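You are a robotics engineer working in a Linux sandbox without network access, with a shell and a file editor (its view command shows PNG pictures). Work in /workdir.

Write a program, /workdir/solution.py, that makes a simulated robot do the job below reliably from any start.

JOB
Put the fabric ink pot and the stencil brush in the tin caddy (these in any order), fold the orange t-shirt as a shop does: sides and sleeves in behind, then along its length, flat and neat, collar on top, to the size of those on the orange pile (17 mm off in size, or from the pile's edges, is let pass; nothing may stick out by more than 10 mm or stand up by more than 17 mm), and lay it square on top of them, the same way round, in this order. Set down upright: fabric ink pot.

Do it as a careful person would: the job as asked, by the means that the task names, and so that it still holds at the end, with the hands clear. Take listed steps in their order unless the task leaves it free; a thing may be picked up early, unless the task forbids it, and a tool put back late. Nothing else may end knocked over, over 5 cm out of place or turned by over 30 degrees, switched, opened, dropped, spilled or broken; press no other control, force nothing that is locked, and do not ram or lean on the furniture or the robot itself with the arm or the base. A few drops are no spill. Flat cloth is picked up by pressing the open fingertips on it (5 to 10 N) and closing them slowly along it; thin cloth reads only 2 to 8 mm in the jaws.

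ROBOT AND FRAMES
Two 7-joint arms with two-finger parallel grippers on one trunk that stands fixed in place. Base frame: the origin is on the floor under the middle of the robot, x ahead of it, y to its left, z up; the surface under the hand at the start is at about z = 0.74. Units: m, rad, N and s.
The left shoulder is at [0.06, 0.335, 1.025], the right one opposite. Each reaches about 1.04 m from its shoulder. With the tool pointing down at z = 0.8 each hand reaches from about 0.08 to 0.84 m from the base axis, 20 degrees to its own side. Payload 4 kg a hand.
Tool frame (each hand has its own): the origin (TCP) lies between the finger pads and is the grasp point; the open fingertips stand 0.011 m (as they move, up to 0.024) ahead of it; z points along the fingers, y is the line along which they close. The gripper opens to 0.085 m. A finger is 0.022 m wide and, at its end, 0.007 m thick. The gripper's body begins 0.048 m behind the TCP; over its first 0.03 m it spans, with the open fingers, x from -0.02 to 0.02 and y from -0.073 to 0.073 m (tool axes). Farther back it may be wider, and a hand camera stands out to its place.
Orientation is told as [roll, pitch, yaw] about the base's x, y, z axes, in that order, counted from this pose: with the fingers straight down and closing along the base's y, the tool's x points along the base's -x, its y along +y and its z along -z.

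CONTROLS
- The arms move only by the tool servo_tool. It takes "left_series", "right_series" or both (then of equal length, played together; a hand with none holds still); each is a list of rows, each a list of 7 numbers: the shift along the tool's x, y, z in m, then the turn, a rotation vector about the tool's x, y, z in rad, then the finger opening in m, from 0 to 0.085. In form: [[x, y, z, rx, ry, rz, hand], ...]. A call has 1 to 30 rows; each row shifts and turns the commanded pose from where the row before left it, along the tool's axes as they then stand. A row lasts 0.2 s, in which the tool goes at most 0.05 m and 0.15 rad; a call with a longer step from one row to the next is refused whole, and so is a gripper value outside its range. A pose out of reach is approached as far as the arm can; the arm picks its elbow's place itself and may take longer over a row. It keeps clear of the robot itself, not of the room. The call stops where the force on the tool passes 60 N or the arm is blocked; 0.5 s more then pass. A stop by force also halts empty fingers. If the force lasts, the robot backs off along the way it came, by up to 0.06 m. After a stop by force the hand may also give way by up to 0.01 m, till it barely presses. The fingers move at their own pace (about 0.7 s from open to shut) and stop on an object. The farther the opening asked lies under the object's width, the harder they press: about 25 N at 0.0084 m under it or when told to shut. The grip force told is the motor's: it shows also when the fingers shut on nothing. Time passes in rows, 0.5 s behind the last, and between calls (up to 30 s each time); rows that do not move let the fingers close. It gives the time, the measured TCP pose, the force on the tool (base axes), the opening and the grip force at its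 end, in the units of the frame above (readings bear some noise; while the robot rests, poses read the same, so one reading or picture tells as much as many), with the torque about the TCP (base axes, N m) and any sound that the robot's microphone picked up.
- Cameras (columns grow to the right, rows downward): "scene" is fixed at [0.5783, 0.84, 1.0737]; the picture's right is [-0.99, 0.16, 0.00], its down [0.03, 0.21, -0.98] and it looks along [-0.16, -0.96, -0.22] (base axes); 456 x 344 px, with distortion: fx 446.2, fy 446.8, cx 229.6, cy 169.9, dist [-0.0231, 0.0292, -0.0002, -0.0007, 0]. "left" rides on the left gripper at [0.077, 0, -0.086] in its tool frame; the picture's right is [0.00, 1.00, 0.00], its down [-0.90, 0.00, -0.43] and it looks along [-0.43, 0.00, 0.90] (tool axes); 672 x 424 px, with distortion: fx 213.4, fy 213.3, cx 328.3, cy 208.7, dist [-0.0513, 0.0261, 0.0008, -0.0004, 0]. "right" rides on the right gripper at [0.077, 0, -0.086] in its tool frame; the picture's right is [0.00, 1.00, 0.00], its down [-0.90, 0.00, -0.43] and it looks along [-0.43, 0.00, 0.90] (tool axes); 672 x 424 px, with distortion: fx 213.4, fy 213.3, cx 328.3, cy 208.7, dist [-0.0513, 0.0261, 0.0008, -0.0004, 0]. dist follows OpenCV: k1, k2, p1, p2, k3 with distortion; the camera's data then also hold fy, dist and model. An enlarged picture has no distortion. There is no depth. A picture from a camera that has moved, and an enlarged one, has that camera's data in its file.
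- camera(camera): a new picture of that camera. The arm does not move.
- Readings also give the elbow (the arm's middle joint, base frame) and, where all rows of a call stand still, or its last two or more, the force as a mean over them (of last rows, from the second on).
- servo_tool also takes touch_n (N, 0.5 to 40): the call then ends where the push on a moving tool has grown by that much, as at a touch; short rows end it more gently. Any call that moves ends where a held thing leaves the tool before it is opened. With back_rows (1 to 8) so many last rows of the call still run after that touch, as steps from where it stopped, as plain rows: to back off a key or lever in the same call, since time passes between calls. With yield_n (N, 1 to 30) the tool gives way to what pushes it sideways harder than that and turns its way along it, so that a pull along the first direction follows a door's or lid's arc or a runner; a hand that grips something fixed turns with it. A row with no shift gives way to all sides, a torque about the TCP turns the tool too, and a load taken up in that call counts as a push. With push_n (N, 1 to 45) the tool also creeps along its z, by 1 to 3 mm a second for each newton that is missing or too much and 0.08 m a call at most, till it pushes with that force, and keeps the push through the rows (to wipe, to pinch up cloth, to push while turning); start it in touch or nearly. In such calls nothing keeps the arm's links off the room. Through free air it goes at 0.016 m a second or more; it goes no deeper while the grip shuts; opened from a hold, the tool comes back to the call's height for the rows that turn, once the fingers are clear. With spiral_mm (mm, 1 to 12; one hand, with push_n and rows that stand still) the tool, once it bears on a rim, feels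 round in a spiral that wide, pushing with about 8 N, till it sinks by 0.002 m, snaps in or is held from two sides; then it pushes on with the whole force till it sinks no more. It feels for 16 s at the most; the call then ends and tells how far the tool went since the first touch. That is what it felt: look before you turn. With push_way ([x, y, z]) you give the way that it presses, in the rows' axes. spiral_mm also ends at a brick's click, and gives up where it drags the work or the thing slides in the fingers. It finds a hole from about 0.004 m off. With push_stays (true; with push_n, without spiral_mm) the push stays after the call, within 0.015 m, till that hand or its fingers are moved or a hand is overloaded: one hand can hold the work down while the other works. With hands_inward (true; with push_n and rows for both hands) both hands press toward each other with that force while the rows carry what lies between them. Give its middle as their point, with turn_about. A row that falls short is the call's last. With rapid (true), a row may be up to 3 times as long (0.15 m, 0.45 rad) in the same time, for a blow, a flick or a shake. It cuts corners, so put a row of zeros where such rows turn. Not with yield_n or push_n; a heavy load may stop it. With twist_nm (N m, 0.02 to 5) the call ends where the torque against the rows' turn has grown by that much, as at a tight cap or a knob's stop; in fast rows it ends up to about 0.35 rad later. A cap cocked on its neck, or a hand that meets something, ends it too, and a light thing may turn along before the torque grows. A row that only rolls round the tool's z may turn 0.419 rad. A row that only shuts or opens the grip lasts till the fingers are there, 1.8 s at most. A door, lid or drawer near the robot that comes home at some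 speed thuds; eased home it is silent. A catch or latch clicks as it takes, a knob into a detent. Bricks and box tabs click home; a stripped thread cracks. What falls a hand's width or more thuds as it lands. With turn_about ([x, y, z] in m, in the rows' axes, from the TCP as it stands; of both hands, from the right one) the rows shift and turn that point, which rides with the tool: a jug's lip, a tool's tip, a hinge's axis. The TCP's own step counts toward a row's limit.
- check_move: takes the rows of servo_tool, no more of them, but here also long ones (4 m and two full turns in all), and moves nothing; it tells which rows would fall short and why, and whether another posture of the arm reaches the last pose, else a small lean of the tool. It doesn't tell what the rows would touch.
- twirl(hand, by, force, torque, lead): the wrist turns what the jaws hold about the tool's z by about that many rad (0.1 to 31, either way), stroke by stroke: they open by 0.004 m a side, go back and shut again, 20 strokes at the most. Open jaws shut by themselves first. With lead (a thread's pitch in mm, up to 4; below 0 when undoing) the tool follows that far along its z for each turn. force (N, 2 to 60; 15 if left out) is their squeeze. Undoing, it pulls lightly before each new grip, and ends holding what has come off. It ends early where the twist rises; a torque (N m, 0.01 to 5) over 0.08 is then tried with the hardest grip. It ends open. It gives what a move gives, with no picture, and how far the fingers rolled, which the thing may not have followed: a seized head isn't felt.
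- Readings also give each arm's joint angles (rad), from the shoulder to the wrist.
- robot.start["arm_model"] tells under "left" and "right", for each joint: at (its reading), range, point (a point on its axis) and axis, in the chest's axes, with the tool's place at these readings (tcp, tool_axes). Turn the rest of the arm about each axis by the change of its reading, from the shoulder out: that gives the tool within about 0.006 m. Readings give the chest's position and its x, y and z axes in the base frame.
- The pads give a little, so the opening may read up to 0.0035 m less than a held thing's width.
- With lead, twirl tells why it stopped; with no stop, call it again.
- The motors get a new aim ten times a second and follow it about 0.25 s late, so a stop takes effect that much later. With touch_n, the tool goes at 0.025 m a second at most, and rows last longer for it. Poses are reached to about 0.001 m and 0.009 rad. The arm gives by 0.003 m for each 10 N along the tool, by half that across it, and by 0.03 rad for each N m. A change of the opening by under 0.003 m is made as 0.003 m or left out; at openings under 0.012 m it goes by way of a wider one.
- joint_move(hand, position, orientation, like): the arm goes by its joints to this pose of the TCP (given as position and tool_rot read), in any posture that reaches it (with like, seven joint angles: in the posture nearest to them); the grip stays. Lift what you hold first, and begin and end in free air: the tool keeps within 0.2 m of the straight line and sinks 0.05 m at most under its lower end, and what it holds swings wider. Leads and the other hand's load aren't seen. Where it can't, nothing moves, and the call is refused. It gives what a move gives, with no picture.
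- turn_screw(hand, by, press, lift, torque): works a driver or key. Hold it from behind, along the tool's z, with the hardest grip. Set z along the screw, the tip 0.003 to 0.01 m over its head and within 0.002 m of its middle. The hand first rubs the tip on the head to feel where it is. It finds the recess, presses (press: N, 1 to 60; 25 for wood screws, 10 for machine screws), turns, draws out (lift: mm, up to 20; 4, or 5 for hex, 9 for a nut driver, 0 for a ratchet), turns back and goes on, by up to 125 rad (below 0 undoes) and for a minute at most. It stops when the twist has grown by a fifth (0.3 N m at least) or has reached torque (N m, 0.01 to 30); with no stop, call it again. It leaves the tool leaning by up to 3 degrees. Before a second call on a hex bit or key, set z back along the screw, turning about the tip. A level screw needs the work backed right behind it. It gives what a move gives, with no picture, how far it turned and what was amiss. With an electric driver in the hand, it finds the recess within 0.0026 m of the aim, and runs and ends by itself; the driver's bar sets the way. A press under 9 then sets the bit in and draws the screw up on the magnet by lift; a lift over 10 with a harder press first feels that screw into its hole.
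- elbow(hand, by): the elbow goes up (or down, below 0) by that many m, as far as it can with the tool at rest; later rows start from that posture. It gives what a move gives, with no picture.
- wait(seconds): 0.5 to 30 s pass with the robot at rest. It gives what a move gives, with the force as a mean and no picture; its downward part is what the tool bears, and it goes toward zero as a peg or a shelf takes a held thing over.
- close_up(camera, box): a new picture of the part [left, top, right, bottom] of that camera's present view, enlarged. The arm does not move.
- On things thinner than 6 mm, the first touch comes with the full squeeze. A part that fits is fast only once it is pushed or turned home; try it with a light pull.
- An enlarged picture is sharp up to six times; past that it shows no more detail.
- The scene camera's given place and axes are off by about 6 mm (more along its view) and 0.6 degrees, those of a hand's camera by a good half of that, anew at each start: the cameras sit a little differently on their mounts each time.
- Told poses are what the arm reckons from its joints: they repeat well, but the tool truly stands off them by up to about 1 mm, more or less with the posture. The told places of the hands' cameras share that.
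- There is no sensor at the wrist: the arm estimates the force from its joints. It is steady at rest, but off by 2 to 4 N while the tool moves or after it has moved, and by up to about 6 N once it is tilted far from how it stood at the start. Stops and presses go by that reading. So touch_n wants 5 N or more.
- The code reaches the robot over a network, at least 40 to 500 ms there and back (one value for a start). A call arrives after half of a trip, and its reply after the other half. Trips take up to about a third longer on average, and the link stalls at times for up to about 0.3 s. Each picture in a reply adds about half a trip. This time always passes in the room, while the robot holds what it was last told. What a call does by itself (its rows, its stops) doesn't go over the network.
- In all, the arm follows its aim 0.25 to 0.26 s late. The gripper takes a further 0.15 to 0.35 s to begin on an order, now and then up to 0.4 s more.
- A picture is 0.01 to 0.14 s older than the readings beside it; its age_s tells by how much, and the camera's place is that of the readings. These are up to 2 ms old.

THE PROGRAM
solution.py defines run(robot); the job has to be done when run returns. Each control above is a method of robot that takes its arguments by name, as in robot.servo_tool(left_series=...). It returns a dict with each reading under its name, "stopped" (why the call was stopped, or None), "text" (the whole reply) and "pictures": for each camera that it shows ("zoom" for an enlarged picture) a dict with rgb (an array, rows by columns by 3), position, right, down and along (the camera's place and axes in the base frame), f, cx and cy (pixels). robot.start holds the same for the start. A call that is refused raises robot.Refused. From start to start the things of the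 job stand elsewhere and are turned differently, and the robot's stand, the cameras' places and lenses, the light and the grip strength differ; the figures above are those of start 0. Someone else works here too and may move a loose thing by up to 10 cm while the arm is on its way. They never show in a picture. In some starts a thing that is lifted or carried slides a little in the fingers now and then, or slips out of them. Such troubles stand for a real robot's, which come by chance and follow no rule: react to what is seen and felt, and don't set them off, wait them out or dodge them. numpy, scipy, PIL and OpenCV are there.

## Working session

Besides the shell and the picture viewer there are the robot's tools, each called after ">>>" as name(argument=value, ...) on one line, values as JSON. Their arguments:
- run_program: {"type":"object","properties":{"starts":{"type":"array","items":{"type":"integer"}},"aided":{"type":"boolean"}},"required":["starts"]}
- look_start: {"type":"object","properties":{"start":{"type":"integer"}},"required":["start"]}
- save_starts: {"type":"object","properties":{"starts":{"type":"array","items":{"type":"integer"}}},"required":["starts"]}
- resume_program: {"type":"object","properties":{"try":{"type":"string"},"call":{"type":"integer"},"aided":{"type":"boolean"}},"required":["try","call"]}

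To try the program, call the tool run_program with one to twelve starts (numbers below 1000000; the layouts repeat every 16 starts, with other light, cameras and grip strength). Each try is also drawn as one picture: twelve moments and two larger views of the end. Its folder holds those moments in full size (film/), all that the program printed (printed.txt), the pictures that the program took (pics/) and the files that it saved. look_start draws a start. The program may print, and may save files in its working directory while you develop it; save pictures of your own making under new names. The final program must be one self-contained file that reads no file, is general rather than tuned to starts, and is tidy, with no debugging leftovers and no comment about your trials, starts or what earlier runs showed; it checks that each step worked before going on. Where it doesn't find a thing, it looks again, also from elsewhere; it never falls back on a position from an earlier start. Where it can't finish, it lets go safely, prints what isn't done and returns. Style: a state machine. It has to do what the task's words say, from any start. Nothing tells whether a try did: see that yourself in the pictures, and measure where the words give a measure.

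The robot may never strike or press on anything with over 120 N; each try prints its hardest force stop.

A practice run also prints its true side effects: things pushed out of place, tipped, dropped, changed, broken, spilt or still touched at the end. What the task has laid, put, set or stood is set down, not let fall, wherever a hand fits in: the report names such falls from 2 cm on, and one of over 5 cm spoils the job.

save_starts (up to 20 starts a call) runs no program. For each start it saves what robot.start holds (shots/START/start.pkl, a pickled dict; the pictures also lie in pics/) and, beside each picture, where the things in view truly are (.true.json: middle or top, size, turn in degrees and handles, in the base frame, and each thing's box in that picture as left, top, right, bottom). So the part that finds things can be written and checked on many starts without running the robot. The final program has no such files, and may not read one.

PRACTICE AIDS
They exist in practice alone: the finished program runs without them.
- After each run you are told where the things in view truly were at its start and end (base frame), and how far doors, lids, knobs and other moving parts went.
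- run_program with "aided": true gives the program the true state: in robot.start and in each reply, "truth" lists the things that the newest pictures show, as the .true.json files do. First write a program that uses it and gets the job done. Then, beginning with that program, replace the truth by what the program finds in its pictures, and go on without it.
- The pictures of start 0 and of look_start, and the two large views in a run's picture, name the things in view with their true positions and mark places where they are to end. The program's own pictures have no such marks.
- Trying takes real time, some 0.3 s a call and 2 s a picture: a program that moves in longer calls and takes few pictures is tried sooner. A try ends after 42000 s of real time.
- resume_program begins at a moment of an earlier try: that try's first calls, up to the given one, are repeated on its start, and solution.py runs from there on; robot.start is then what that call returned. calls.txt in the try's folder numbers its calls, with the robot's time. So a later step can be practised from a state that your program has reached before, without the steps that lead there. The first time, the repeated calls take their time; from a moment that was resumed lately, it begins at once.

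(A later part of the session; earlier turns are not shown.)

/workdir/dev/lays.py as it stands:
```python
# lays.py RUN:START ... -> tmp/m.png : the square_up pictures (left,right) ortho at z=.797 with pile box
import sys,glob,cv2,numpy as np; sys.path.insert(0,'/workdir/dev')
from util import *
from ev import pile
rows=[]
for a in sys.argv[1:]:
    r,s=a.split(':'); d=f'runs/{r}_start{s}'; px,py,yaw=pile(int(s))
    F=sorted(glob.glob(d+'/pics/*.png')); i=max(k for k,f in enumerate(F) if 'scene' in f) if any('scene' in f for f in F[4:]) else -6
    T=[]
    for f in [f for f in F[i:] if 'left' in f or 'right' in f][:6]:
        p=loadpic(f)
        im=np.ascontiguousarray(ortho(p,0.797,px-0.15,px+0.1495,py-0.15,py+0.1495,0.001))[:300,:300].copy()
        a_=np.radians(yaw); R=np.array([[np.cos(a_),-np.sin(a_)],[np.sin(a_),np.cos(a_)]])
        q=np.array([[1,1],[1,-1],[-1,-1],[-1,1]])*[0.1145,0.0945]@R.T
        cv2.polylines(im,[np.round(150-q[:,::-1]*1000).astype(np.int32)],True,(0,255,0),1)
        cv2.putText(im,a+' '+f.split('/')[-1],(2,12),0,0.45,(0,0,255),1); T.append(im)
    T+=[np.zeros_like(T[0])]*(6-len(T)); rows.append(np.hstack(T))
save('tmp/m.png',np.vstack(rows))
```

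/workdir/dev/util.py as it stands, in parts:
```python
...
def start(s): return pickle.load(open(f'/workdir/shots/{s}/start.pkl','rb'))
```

View /workdir/tmp/m.png

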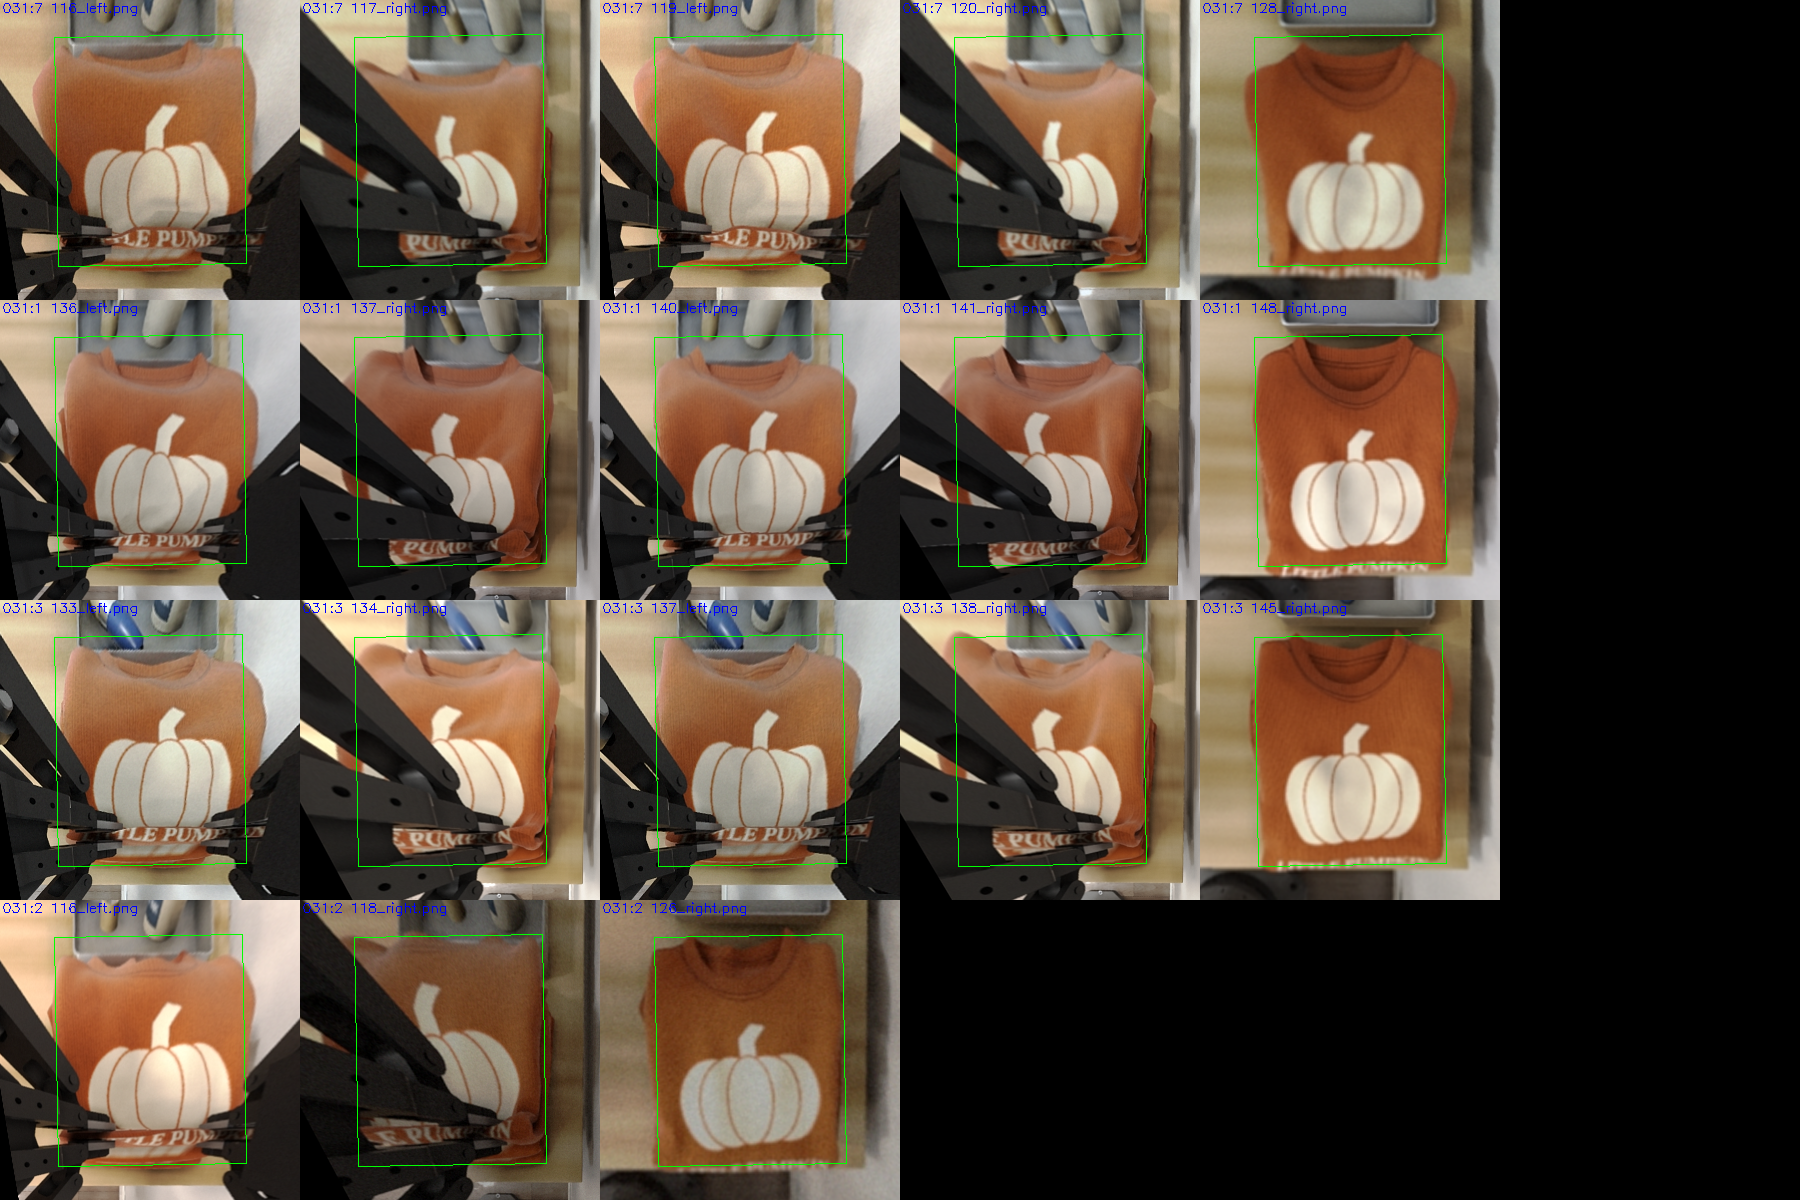

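View /workdir/tmp/m2.png

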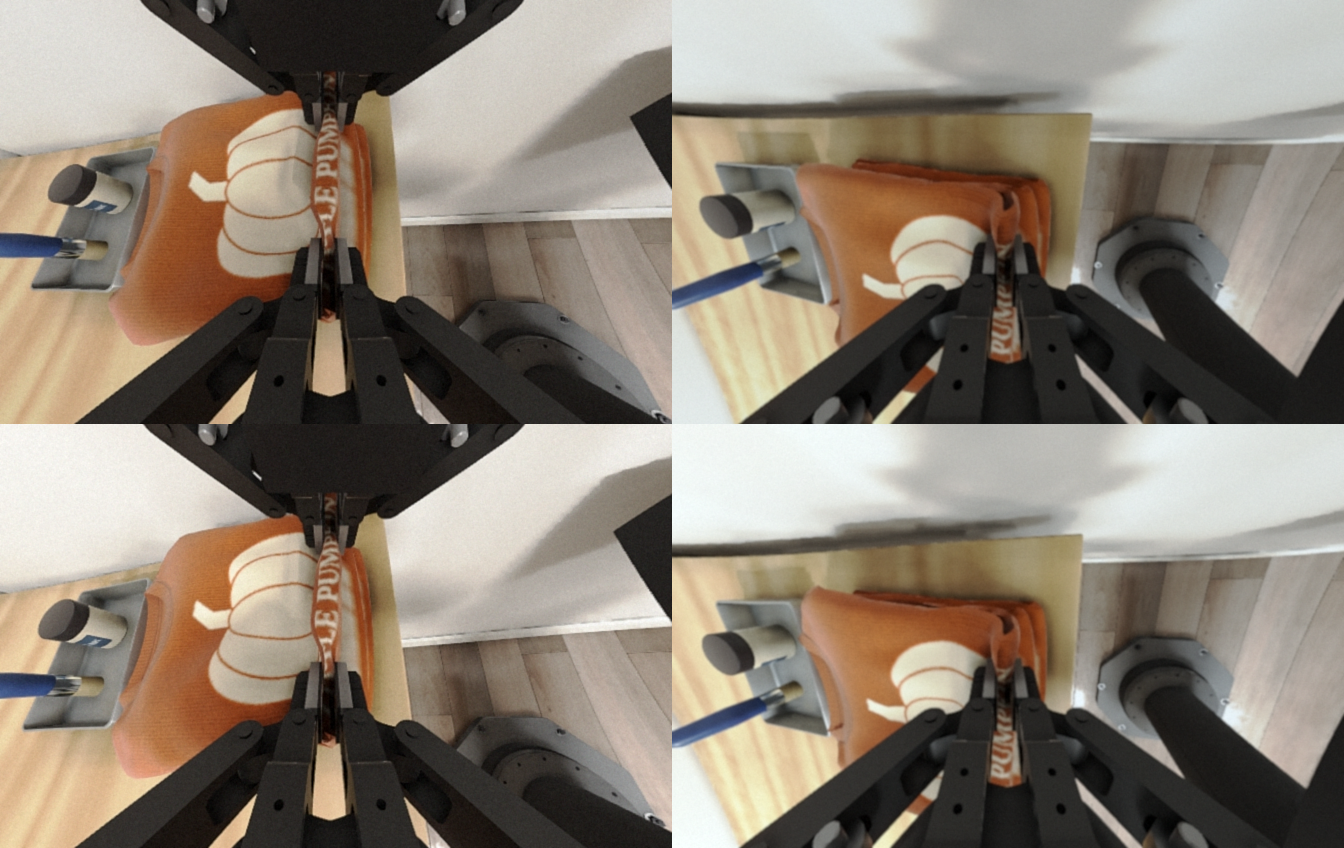

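```bash
cd /workdir; cat dev/strips.py; python3 dev/strips.py 031:0 031:1 031:2 031:3 031:4 031:5 031:6 031:7 031:9 031:10 031:11 031:13; python3 dev/trk2.py 031 1 | grep -v -e lay1 -e inspect
```

```text
import sys,glob,re,cv2,numpy as np; sys.path.insert(0,'/workdir/dev')
from util import *
def pic_after(d,state,cam='right'):
    L=open(d+'/log.txt').read(); i=L.index('STATE '+state); n=len(re.findall(r'camera '+cam,L[:i]))
    return sorted(glob.glob(f'{d}/pics/*_{cam}.png'))[n+1]
T=[]
for a in sys.argv[1:]:
    r,s=a.split(':'); d=f'runs/{r}_start{s}'; oy=-0.05*(int(s)%16 in(5,10)); ox=0.05*(int(s)%16==13); col=[]
    for st,x1 in(('pinch_second_side',0.79),('pinch_middle',0.66)):
        col.append(ortho(loadpic(pic_after(d,st)),0.748,0.40+ox,x1+ox,-0.165+oy,0.3449+oy,0.00125))
    im=np.vstack([c[:,:408] for c in col]).copy(); cv2.putText(im,a,(2,14),0,0.5,(0,0,255),1); T.append(im[:520])
T=[np.pad(t,((0,520-t.shape[0]),(0,0),(0,0))) for t in T]; T+=[np.zeros_like(T[0])]*(-len(T)%4)
save('tmp/m.png',np.vstack([np.hstack(T[i:i+4]) for i in range(0,len(T),4)]))
031_start9 ('a', 260) strip ['0.4335x0.1815'] [(3.5, 3.5), (3.5, 5.1), (8.0, 9.0)] held [(7.0, 7.7)] o [0, 4]
    pinched  neck  200  -3 L  88 R  -86 tipL -62 tipR  64 hem  52 -35
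031_start0 ('a', 260) strip ['0.4381x0.1761'] [(3.6, 3.6), (7.2, 7.9), (7.6, 8.3)] held [(6.8, 7.9)] o [4, 0]
    pinched  neck  203  -5 L  79 R  -53 tipL -73 tipR  63 hem  41 -53
031_start6 ('a', 260) strip ['0.4302x0.1784'] [(3.6, 6.0), (4.4, 3.6), (6.4, 8.4)] held [(5.6, 8.0)] o [0, 1]
    pinched  neck  200  -8 L  79 R  -54 tipL -70 tipR  69 hem  57 -52
031_start11 ('a', 260) strip ['0.4357x0.1819'] [(3.6, 6.8), (7.2, 7.6), (8.0, 7.6)] held [(6.8, 6.8)] o [3, 2]
    pinched  neck  199   6 L  82 R  -86 tipL -66 tipR  46 hem  51 -48
031_start4 ('a', 260) strip ['0.4362x0.1767'] [(3.3, 7.3), (7.7, 7.3), (7.7, 7.7)] held [(6.8, 7.3)] o [4, 3]
    pinched  neck  200  -6 L  87 R  -76 tipL -64 tipR  56 hem  48 -37
031_start2 ('a', 260) strip ['0.4389x0.1832'] [(3.6, 6.5), (3.6, 6.8), (6.8, 7.7)] held [(6.5, 7.1)] o [1, 0]
    pinched  neck  195  10 L  86 R  -86 tipL -70 tipR  54 hem  58 -34
031_start5 ('b', 1400) strip ['0.4357x0.1775'] [(3.6, 4.0), (5.2, 4.4), (8.4, 7.2)] held [(7.2, 6.8)] o [3, 4]
    pinched  neck  198   5 L  78 R  -87 tipL -76 tipR  53 hem  49 -55
031_start10 ('b', 1400) strip ['0.4379x0.1820'] [(3.6, 3.6), (3.6, 3.6), (5.9, 7.2)] held [(5.6, 6.5)] o [0, 1]
    pinched  neck  199   0 L  78 R  -85 tipL -73 tipR  50 hem  47 -40
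031_start1 ('b', 1400) strip ['0.4344x0.1757'] [(6.5, 6.5), (6.1, 6.8), (6.5, 8.5)] held [(5.4, 7.5)] o [0, 12, 5, 6]
    pinched  neck  202  -1 L  78 R  -84 tipL -73 tipR  57 hem  45 -49
031_start7 ('b', 1400) strip ['0.4315x0.1716'] [(3.6, 3.9), (3.6, 7.5), (7.3, 7.5)] held [(6.5, 7.3)] o [15, 3, 14, 10]
    pinched  neck  199  -2 L  55 R  -86 tipL -77 tipR  62 hem  45 -58
031_start13 ('b', 1400) strip ['0.4339x0.1738'] [(3.5, 3.5), (7.4, 3.9), (9.0, 7.0)] held [(7.0, 6.6)] o [0, 6]
    pinched  neck  200  -3 L  87 R  -85 tipL -62 tipR  62 hem  55 -33
031_start3 ('b', 1400) strip ['0.4341x0.1784'] [(6.4, 7.2), (6.7, 4.5), (7.7, 7.7)] held [(6.7, 7.2)] o [0, 10, 2, 4]
    pinched  neck  198   5 L  77 R  -86 tipL -73 tipR  50 hem  52 -49
```

View /workdir/tmp/m.png

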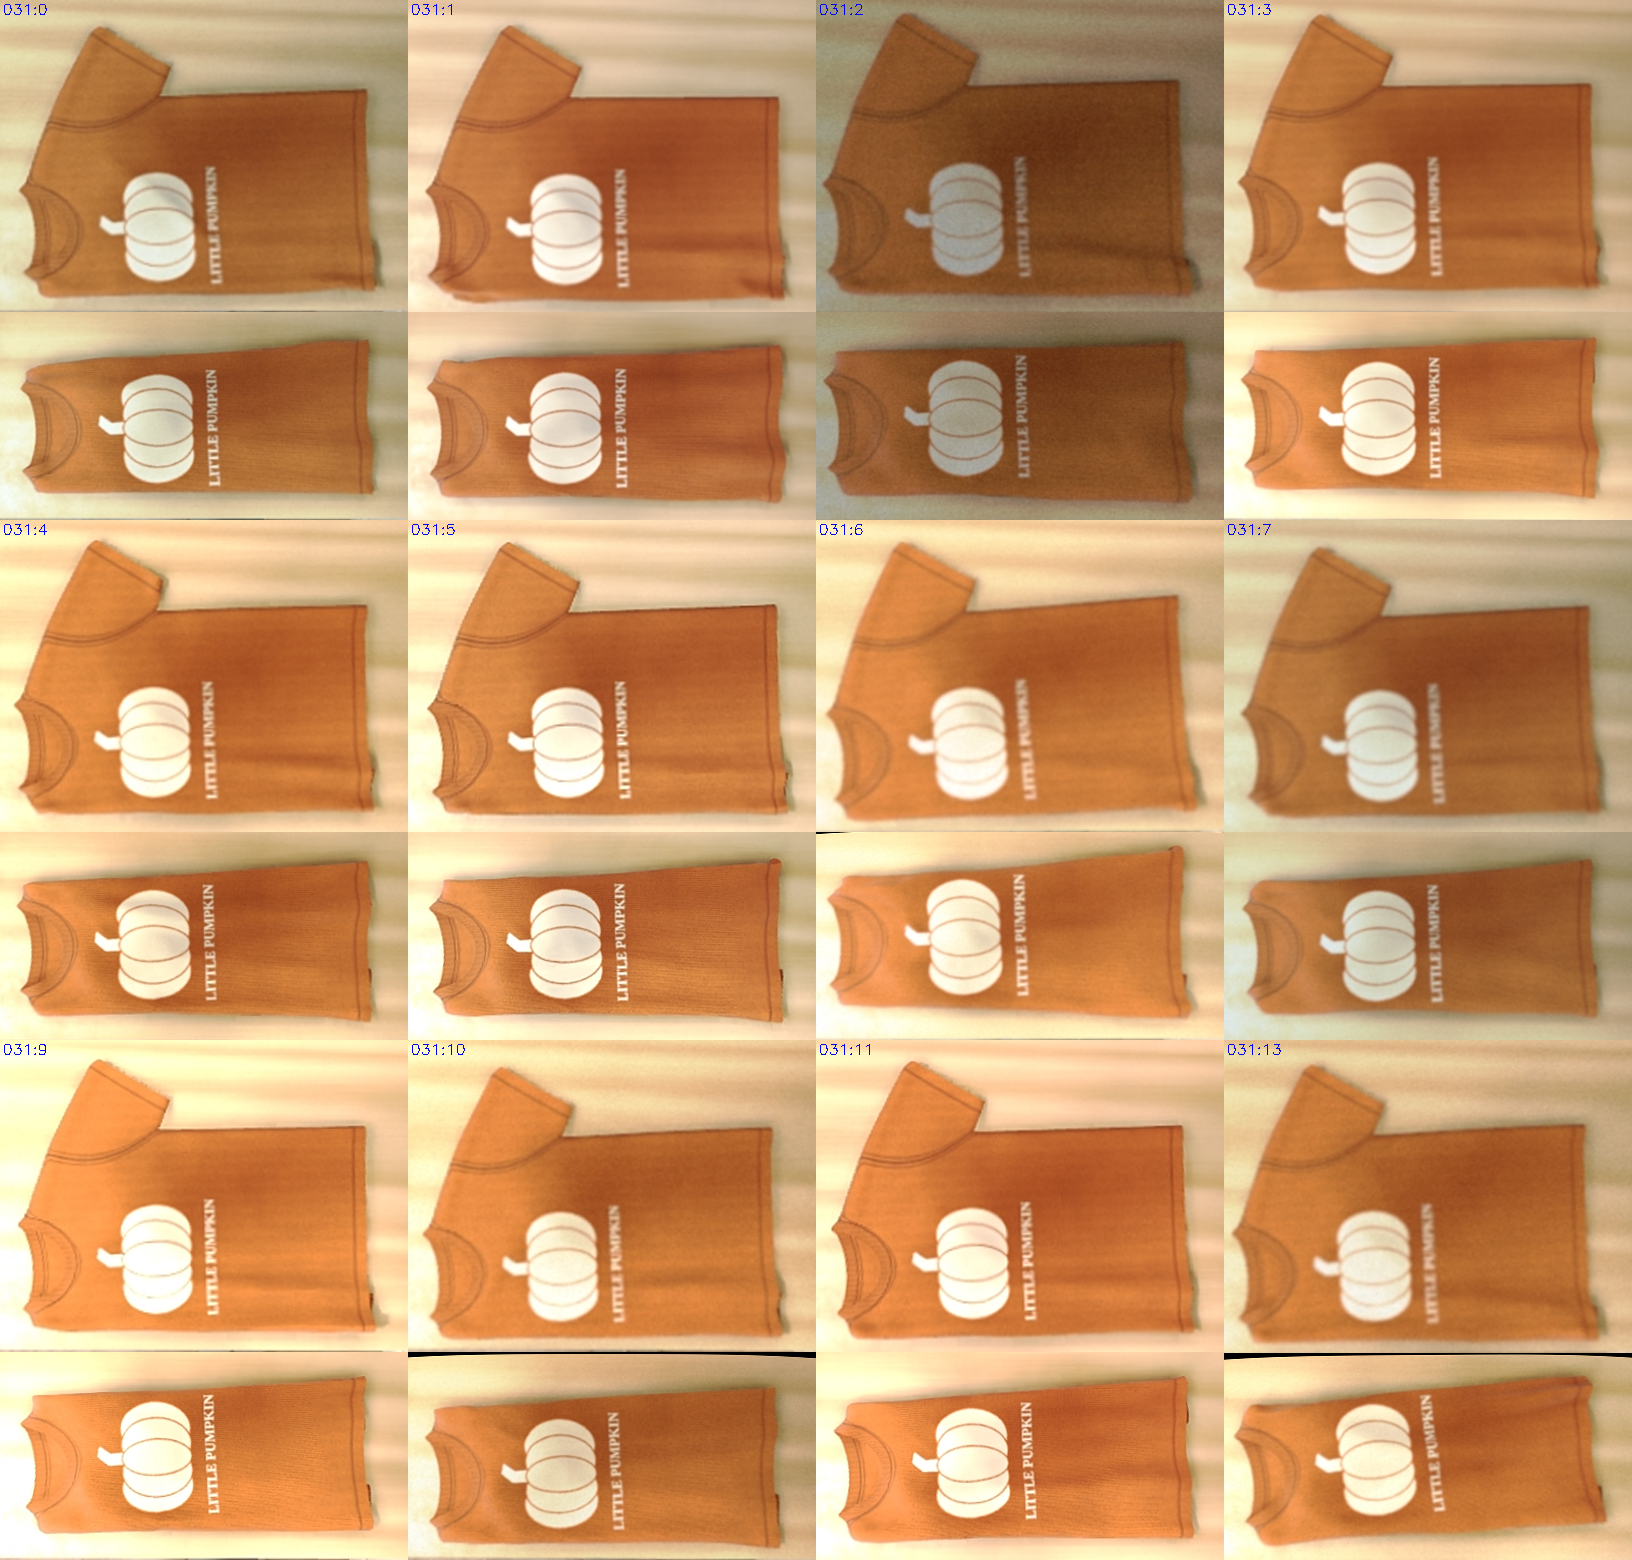

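```bash
cd /workdir
for r in 015 016 019 020 021 022 023 024 025 026 027 028 029 030 031; do cat runs/${r}_start*/printed.txt; done | sed 's/[0-9.]\+/N/g' | sort | uniq -c | sort -rn | head -30
python3 - <<'E'
import glob,re,collections
D=collections.defaultdict(list)
for f in sorted(glob.glob('/workdir/runs/0[23]*_start*/log.txt')):
    L=open(f).read(); s=int(re.search(r'start(\d+)',f).group(1))
    T=re.findall(r'TAKE (\w+ \w+).*?\(\[(.*?)\]',L)
    D[s].append((f.split('/')[3][:3],[(a[:3],b) for a,b in T]))
for s in sorted(D):
    print(s,[len(t) for _,t in D[s]],set(t[0][1] for _,t in D[s] if t), set(next((b for a,b in t if a=='ste'),None) for _,t in D[s] if t))
E
grep -h "sag_of" runs/0[23]*/log.txt | awk '{printf "%.3f\n",$3}' | sort | uniq -c
```

```text
     82 The job is doneN
     75 inspect: the t-shirt stands out over the pile
     75 Not done: lay it square on the pileN
     14 Not done: fold the t-shirt; lay it square on the pileN
      7 locate: the fabric ink pot is not found
      3 pinch_middle: the sides are not folded in neatly
      1 pinch_middle: the fingers do not catch all the layers of the cloth
      1 pinch_middle: stopped in row N (right hand): the held thing left the tool; the commanded pose is now the measured one
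      1 let_go: a hand did not get where it was sent
      1 fold_second_side: a hand did not get where it was sent
      1 carry_to_caddy: stopped in row N (right hand): the held thing left the tool; the commanded pose is now the measured one
      1 Not done: put the fabric ink pot in the caddy; put the stencil brush in the caddy; fold the t-shirt; lay it square on the pileN
0 [2, 2, 2, 2, 2, 2, 2, 2, 2, 2, 2, 2] {'0.51, -0.214, 0.766'} {'0.545, 0.254, 0.787'}
1 [2, 2, 2, 2, 2, 2, 2, 2, 2, 2, 2, 3] {'0.573, -0.209, 0.766'} {'0.595, 0.273, 0.787'}
2 [2, 2, 2, 2, 2, 2, 2, 2, 2, 2, 2, 2] {'0.564, -0.206, 0.766'} {'0.5, 0.181, 0.787'}
3 [3, 3, 3, 3, 3, 3, 3, 3, 3, 3, 3] {'0.559, -0.208, 0.766'} {'0.562, 0.296, 0.752'}
4 [2, 2, 2, 2, 2, 2, 2, 3, 2, 2, 2, 3] {'0.505, -0.214, 0.766'} {'0.465, 0.197, 0.787'}
5 [2, 2, 2, 2, 2, 2, 2, 2, 2, 2, 2, 2] {'0.499, -0.257, 0.766'} {'0.542, 0.18, 0.787'}
6 [2, 2, 2, 2, 2, 2, 2, 2, 2, 2, 2, 2] {'0.48, -0.205, 0.766'} {'0.587, 0.258, 0.787'}
7 [2, 2, 2, 2, 2, 2, 2, 2, 2, 2] {'0.479, -0.207, 0.766'} {'0.573, 0.186, 0.787'}
8 [3, 3, 3] {'0.526, -0.217, 0.766'} {'0.608, 0.306, 0.752'}
9 [3, 3, 3, 3, 3, 3, 3, 3, 3] {'0.559, -0.206, 0.766'} {'0.61, 0.287, 0.752'}
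10 [2, 2, 2, 2, 2, 2, 2, 2, 2, 2, 2, 2] {'0.493, -0.269, 0.766'} {'0.478, 0.168, 0.787'}
11 [2, 2, 2, 2, 2, 2, 2, 2, 2, 2, 2, 2] {'0.54, -0.206, 0.766'} {'0.565, 0.238, 0.787'}
13 [3, 3, 3, 3, 3, 3, 3, 3, 3, 3, 3] {'0.578, -0.208, 0.766'} {'0.535, 0.266, 0.752'}
14 [1, 3, 3] {'0.481, -0.212, 0.766'} {None, '0.523, 0.214, 0.752'}
15 [3] {'0.513, -0.206, 0.766'} {'0.615, 0.241, 0.752'}
     42 -0.002
     44 -0.004
     30 0.000
     24 0.002
     21 0.004
      7 0.006
      7 0.008
      5 0.010
      6 0.012
      3 0.014
      1 0.016
      2 0.024
```

```bash
cd /workdir; cat dev/offline.py; cat dev/util.py; cat build.sh; cat dev/ed.py; ls runs/031_start2 runs/031_start2/film runs/031_start2/pics | head -90
```

```text
# kinematic dry run of the final program with stubbed perception: python3 dev/offline.py 0 5 13 ...
import sys,json; sys.path.insert(0,'/workdir/dev')
from sim import *
def dry(n,verbose=1,patch=None,extra=''):
    G={'__name__':'__main__'}; exec(open('/workdir/tmp/final.py').read()+extra,G); Frame,Panel,Thing=G['Frame'],G['Panel'],G['Thing']
    T={t['name']+str(t['centre'][2]>0.76 if 'fold' in t['name'] else ''):t for c in('scene','left','right') for t in json.load(open(f'/workdir/shots/{n}/pics/000_{c}.true.json'))['things'] if 'centre' in t}
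    px,py,_=T['folded orange t-shirtTrue']['centre']; sx,sy,_=T['orange t-shirt']['centre']; ox,oy=sx-0.646,sy+0.005
    f=Fake(n,verbose); f.wall=-0.51+oy; job=G['Job'](f); A=job.arms
    rect=lambda x0,x1,y0,y1: G['convex'](np.array([[x0,y0],[x1,y0],[x1,y1],[x0,y1]]))
    things={K:Thing(K,Frame(*T[K.name]['centre'][:2],T[K.name]['yaw']),T[K.name]['tilt']<45) for K in(G['POT'],G['BRUSH'])}
    if patch: patch(G,things)
    class V:
        def cloth_outlines(s,z): return [(rect(0.415+ox,0.86+ox,-0.2+oy,0.19+oy),1),(rect(px-.11,px+.11,py-.0925,py+.0925),1)]
        def cloth_at(s,p,z):
            if p[1]<py+0.1: return s.cloth_outlines(z)[1][0]
            return rect(0.427+ox,(0.68 if f.tag=='pinch_second_side' else 0.612)+ox,-0.22+oy+G.get('ROOM',-0.01),0.225+oy+G.get('ROOM',-0.01))
    A.look=lambda h: V()
    G['find_caddy']=lambda *a: G['replace'](G['CADDY'],frame=Frame(0.735+ox,-0.365+oy)); G['fit_mounts']=lambda *a:({},0); G['height_of_cloth']=lambda *a:0.772
    if 'overhang=lambda' not in extra: G['overhang']=lambda *a: 0.0
    G['measure_shirt']=lambda o: Panel(Frame(0.6375+ox,-0.005+oy),0.445,0.33)
    G['find_thing']=lambda K,*a: things[K]; G['sag_of']=lambda *a: 0.0
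    A.width=lambda h: A.asked[h]+(0.011 if A.asked[h]>0 and job.grip and f.tag in('take','carry_across','carry_to_caddy','set_down') else 0.0075 if A.asked[h]==0 else 0)
    st=job.survey; seq=[]
    while st:
        f.tag=st.__name__
        if f.tag=='set_down': things[job.thing.kind]=job.thing
        if f.tag=='take': seq.append(f'{job.grip.hand[0]}{job.grip.turn:.0f}/{job.grip.lean}')
        try: st=st()
        except G['Trouble'] as e: print('TROUBLE',f.tag,e); break
    print('layout',n,'t=%.0f'%f.t,seq)
if __name__=='__main__':
    for n in sys.argv[1:]: dry(int(n))
import numpy as np, cv2, json, pickle
def project(pic, P):
    P=np.asarray(P,float); d=P-np.asarray(pic['position'])
    z=d@np.asarray(pic['along']); z=np.where(z>1e-3,z,np.nan)
    x=d@np.asarray(pic['right'])/z; y=d@np.asarray(pic['down'])/z
    k1,k2,p1,p2,k3=pic.get('dist',[0]*5) if pic.get('dist') is not None else [0]*5
    r2=x*x+y*y; g=1+r2*(k1+r2*(k2+r2*k3))
    xd=x*g+2*p1*x*y+p2*(r2+2*x*x); yd=y*g+p1*(r2+2*y*y)+2*p2*x*y
    return np.stack([pic['f']*xd+pic['cx'],pic.get('fy',pic['f'])*yd+pic['cy']],-1)
def ortho(pic,z,x0=0.3,x1=1.0,y0=-0.6,y1=0.5,res=0.001):
    xs=np.arange(x1,x0,-res); ys=np.arange(y1,y0,-res)
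    X,Y=np.meshgrid(xs,ys,indexing='ij')
    uv=np.nan_to_num(project(pic,np.stack([X,Y,np.full_like(X,z)],-1)),nan=-10).astype(np.float32)
    return cv2.remap(pic['rgb'],uv[...,0],uv[...,1],cv2.INTER_CUBIC)
def grid(img,x1=1.0,y1=0.5,res=0.001,step=0.05):
    img=img.copy(); h,w=img.shape[:2]
    ov=img.copy()
    for x in np.arange(np.floor(x1/step)*step,x1-h*res,-step):
        r=int(round((x1-x)/res)); cv2.line(ov,(0,r),(w,r),(0,255,255),1); cv2.putText(img,f'{x:.2f}',(0,r-2),0,0.4,(0,0,255),1);cv2.putText(ov,f'{x:.2f}',(0,r-2),0,0.4,(0,0,255),1)
    for y in np.arange(np.floor(y1/step)*step,y1-w*res,-step):
        c=int(round((y1-y)/res)); cv2.line(ov,(c,0),(c,h),(0,255,255),1); cv2.putText(img,f'{y:.2f}',(c+2,12),0,0.35,(0,0,255),1);cv2.putText(ov,f'{y:.2f}',(c+2,12),0,0.35,(0,0,255),1)
    return cv2.addWeighted(img,0.7,ov,0.3,0)
def loadpic(png):
    p=json.load(open(png[:-4]+'.json'))
    p={k:(np.array(v) if isinstance(v,list) else v) for k,v in p.items()}
    p['rgb']=cv2.imread(png)[:,:,::-1].copy(); return p
def save(name,rgb): cv2.imwrite(name,np.ascontiguousarray(rgb[:,:,::-1]))
def start(s): return pickle.load(open(f'/workdir/shots/{s}/start.pkl','rb'))
#!/bin/sh
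# build.sh [dev]: solution.py from src/ (with the logging hook if "dev")
cd /workdir; cat src/p1_base.py src/p2_view.py src/p3_find.py src/p4_arms.py src/p5_job.py > tmp/final.py
if [ "$1" = dev ]; then cat tmp/final.py dev/hook.py $2 > solution.py; else cp tmp/final.py solution.py; fi
class Ed:
    def __init__(s,p): s.p='/workdir/src/'+p; s.s=open(s.p).read()
    def __call__(s,a,b):
        assert s.s.count(a)==1,(a,s.s.count(a)); s.s=s.s.replace(a,b); open(s.p,'w').write(s.s); return s
base,view,find,arms,job=(Ed(p) for p in('p1_base.py','p2_view.py','p3_find.py','p4_arms.py','p5_job.py'))
runs/031_start2:
calls.txt
film
film.png
log.txt
pics
printed.txt
solution.py

runs/031_start2/film:
00_0s.png
01_22s.png
02_45s.png
03_59s.png
04_78s.png
05_98s.png
06_119s.png
07_144s.png
08_187s.png
09_208s.png
10_238s.png
11_265s.png

runs/031_start2/pics:
000_left.json
000_left.png
000_right.json
000_right.png
000_scene.json
000_scene.png
005_left.json
005_left.png
006_right.json
006_right.png
010_right.json
010_right.png
013_right.json
013_right.png
016_right.json
016_right.png
018_right.json
018_right.png
020_right.json
020_right.png
024_left.json
024_left.png
025_right.json
025_right.png
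031_right.json
031_right.png
033_right.json
033_right.png
040_right.json
040_right.png
048_right.json
048_right.png
052_left.json
052_left.png
053_right.json
053_right.png
058_right.json
058_right.png
061_right.json
061_right.png
067_right.json
067_right.png
075_right.json
075_right.png
079_right.json
079_right.png
093_right.json
093_right.png
103_right.json
103_right.png
113_scene.json
113_scene.png
116_left.json
116_left.png
118_right.json
118_right.png
122_zoom.json
122_zoom.png
126_right.json
126_right.png
```

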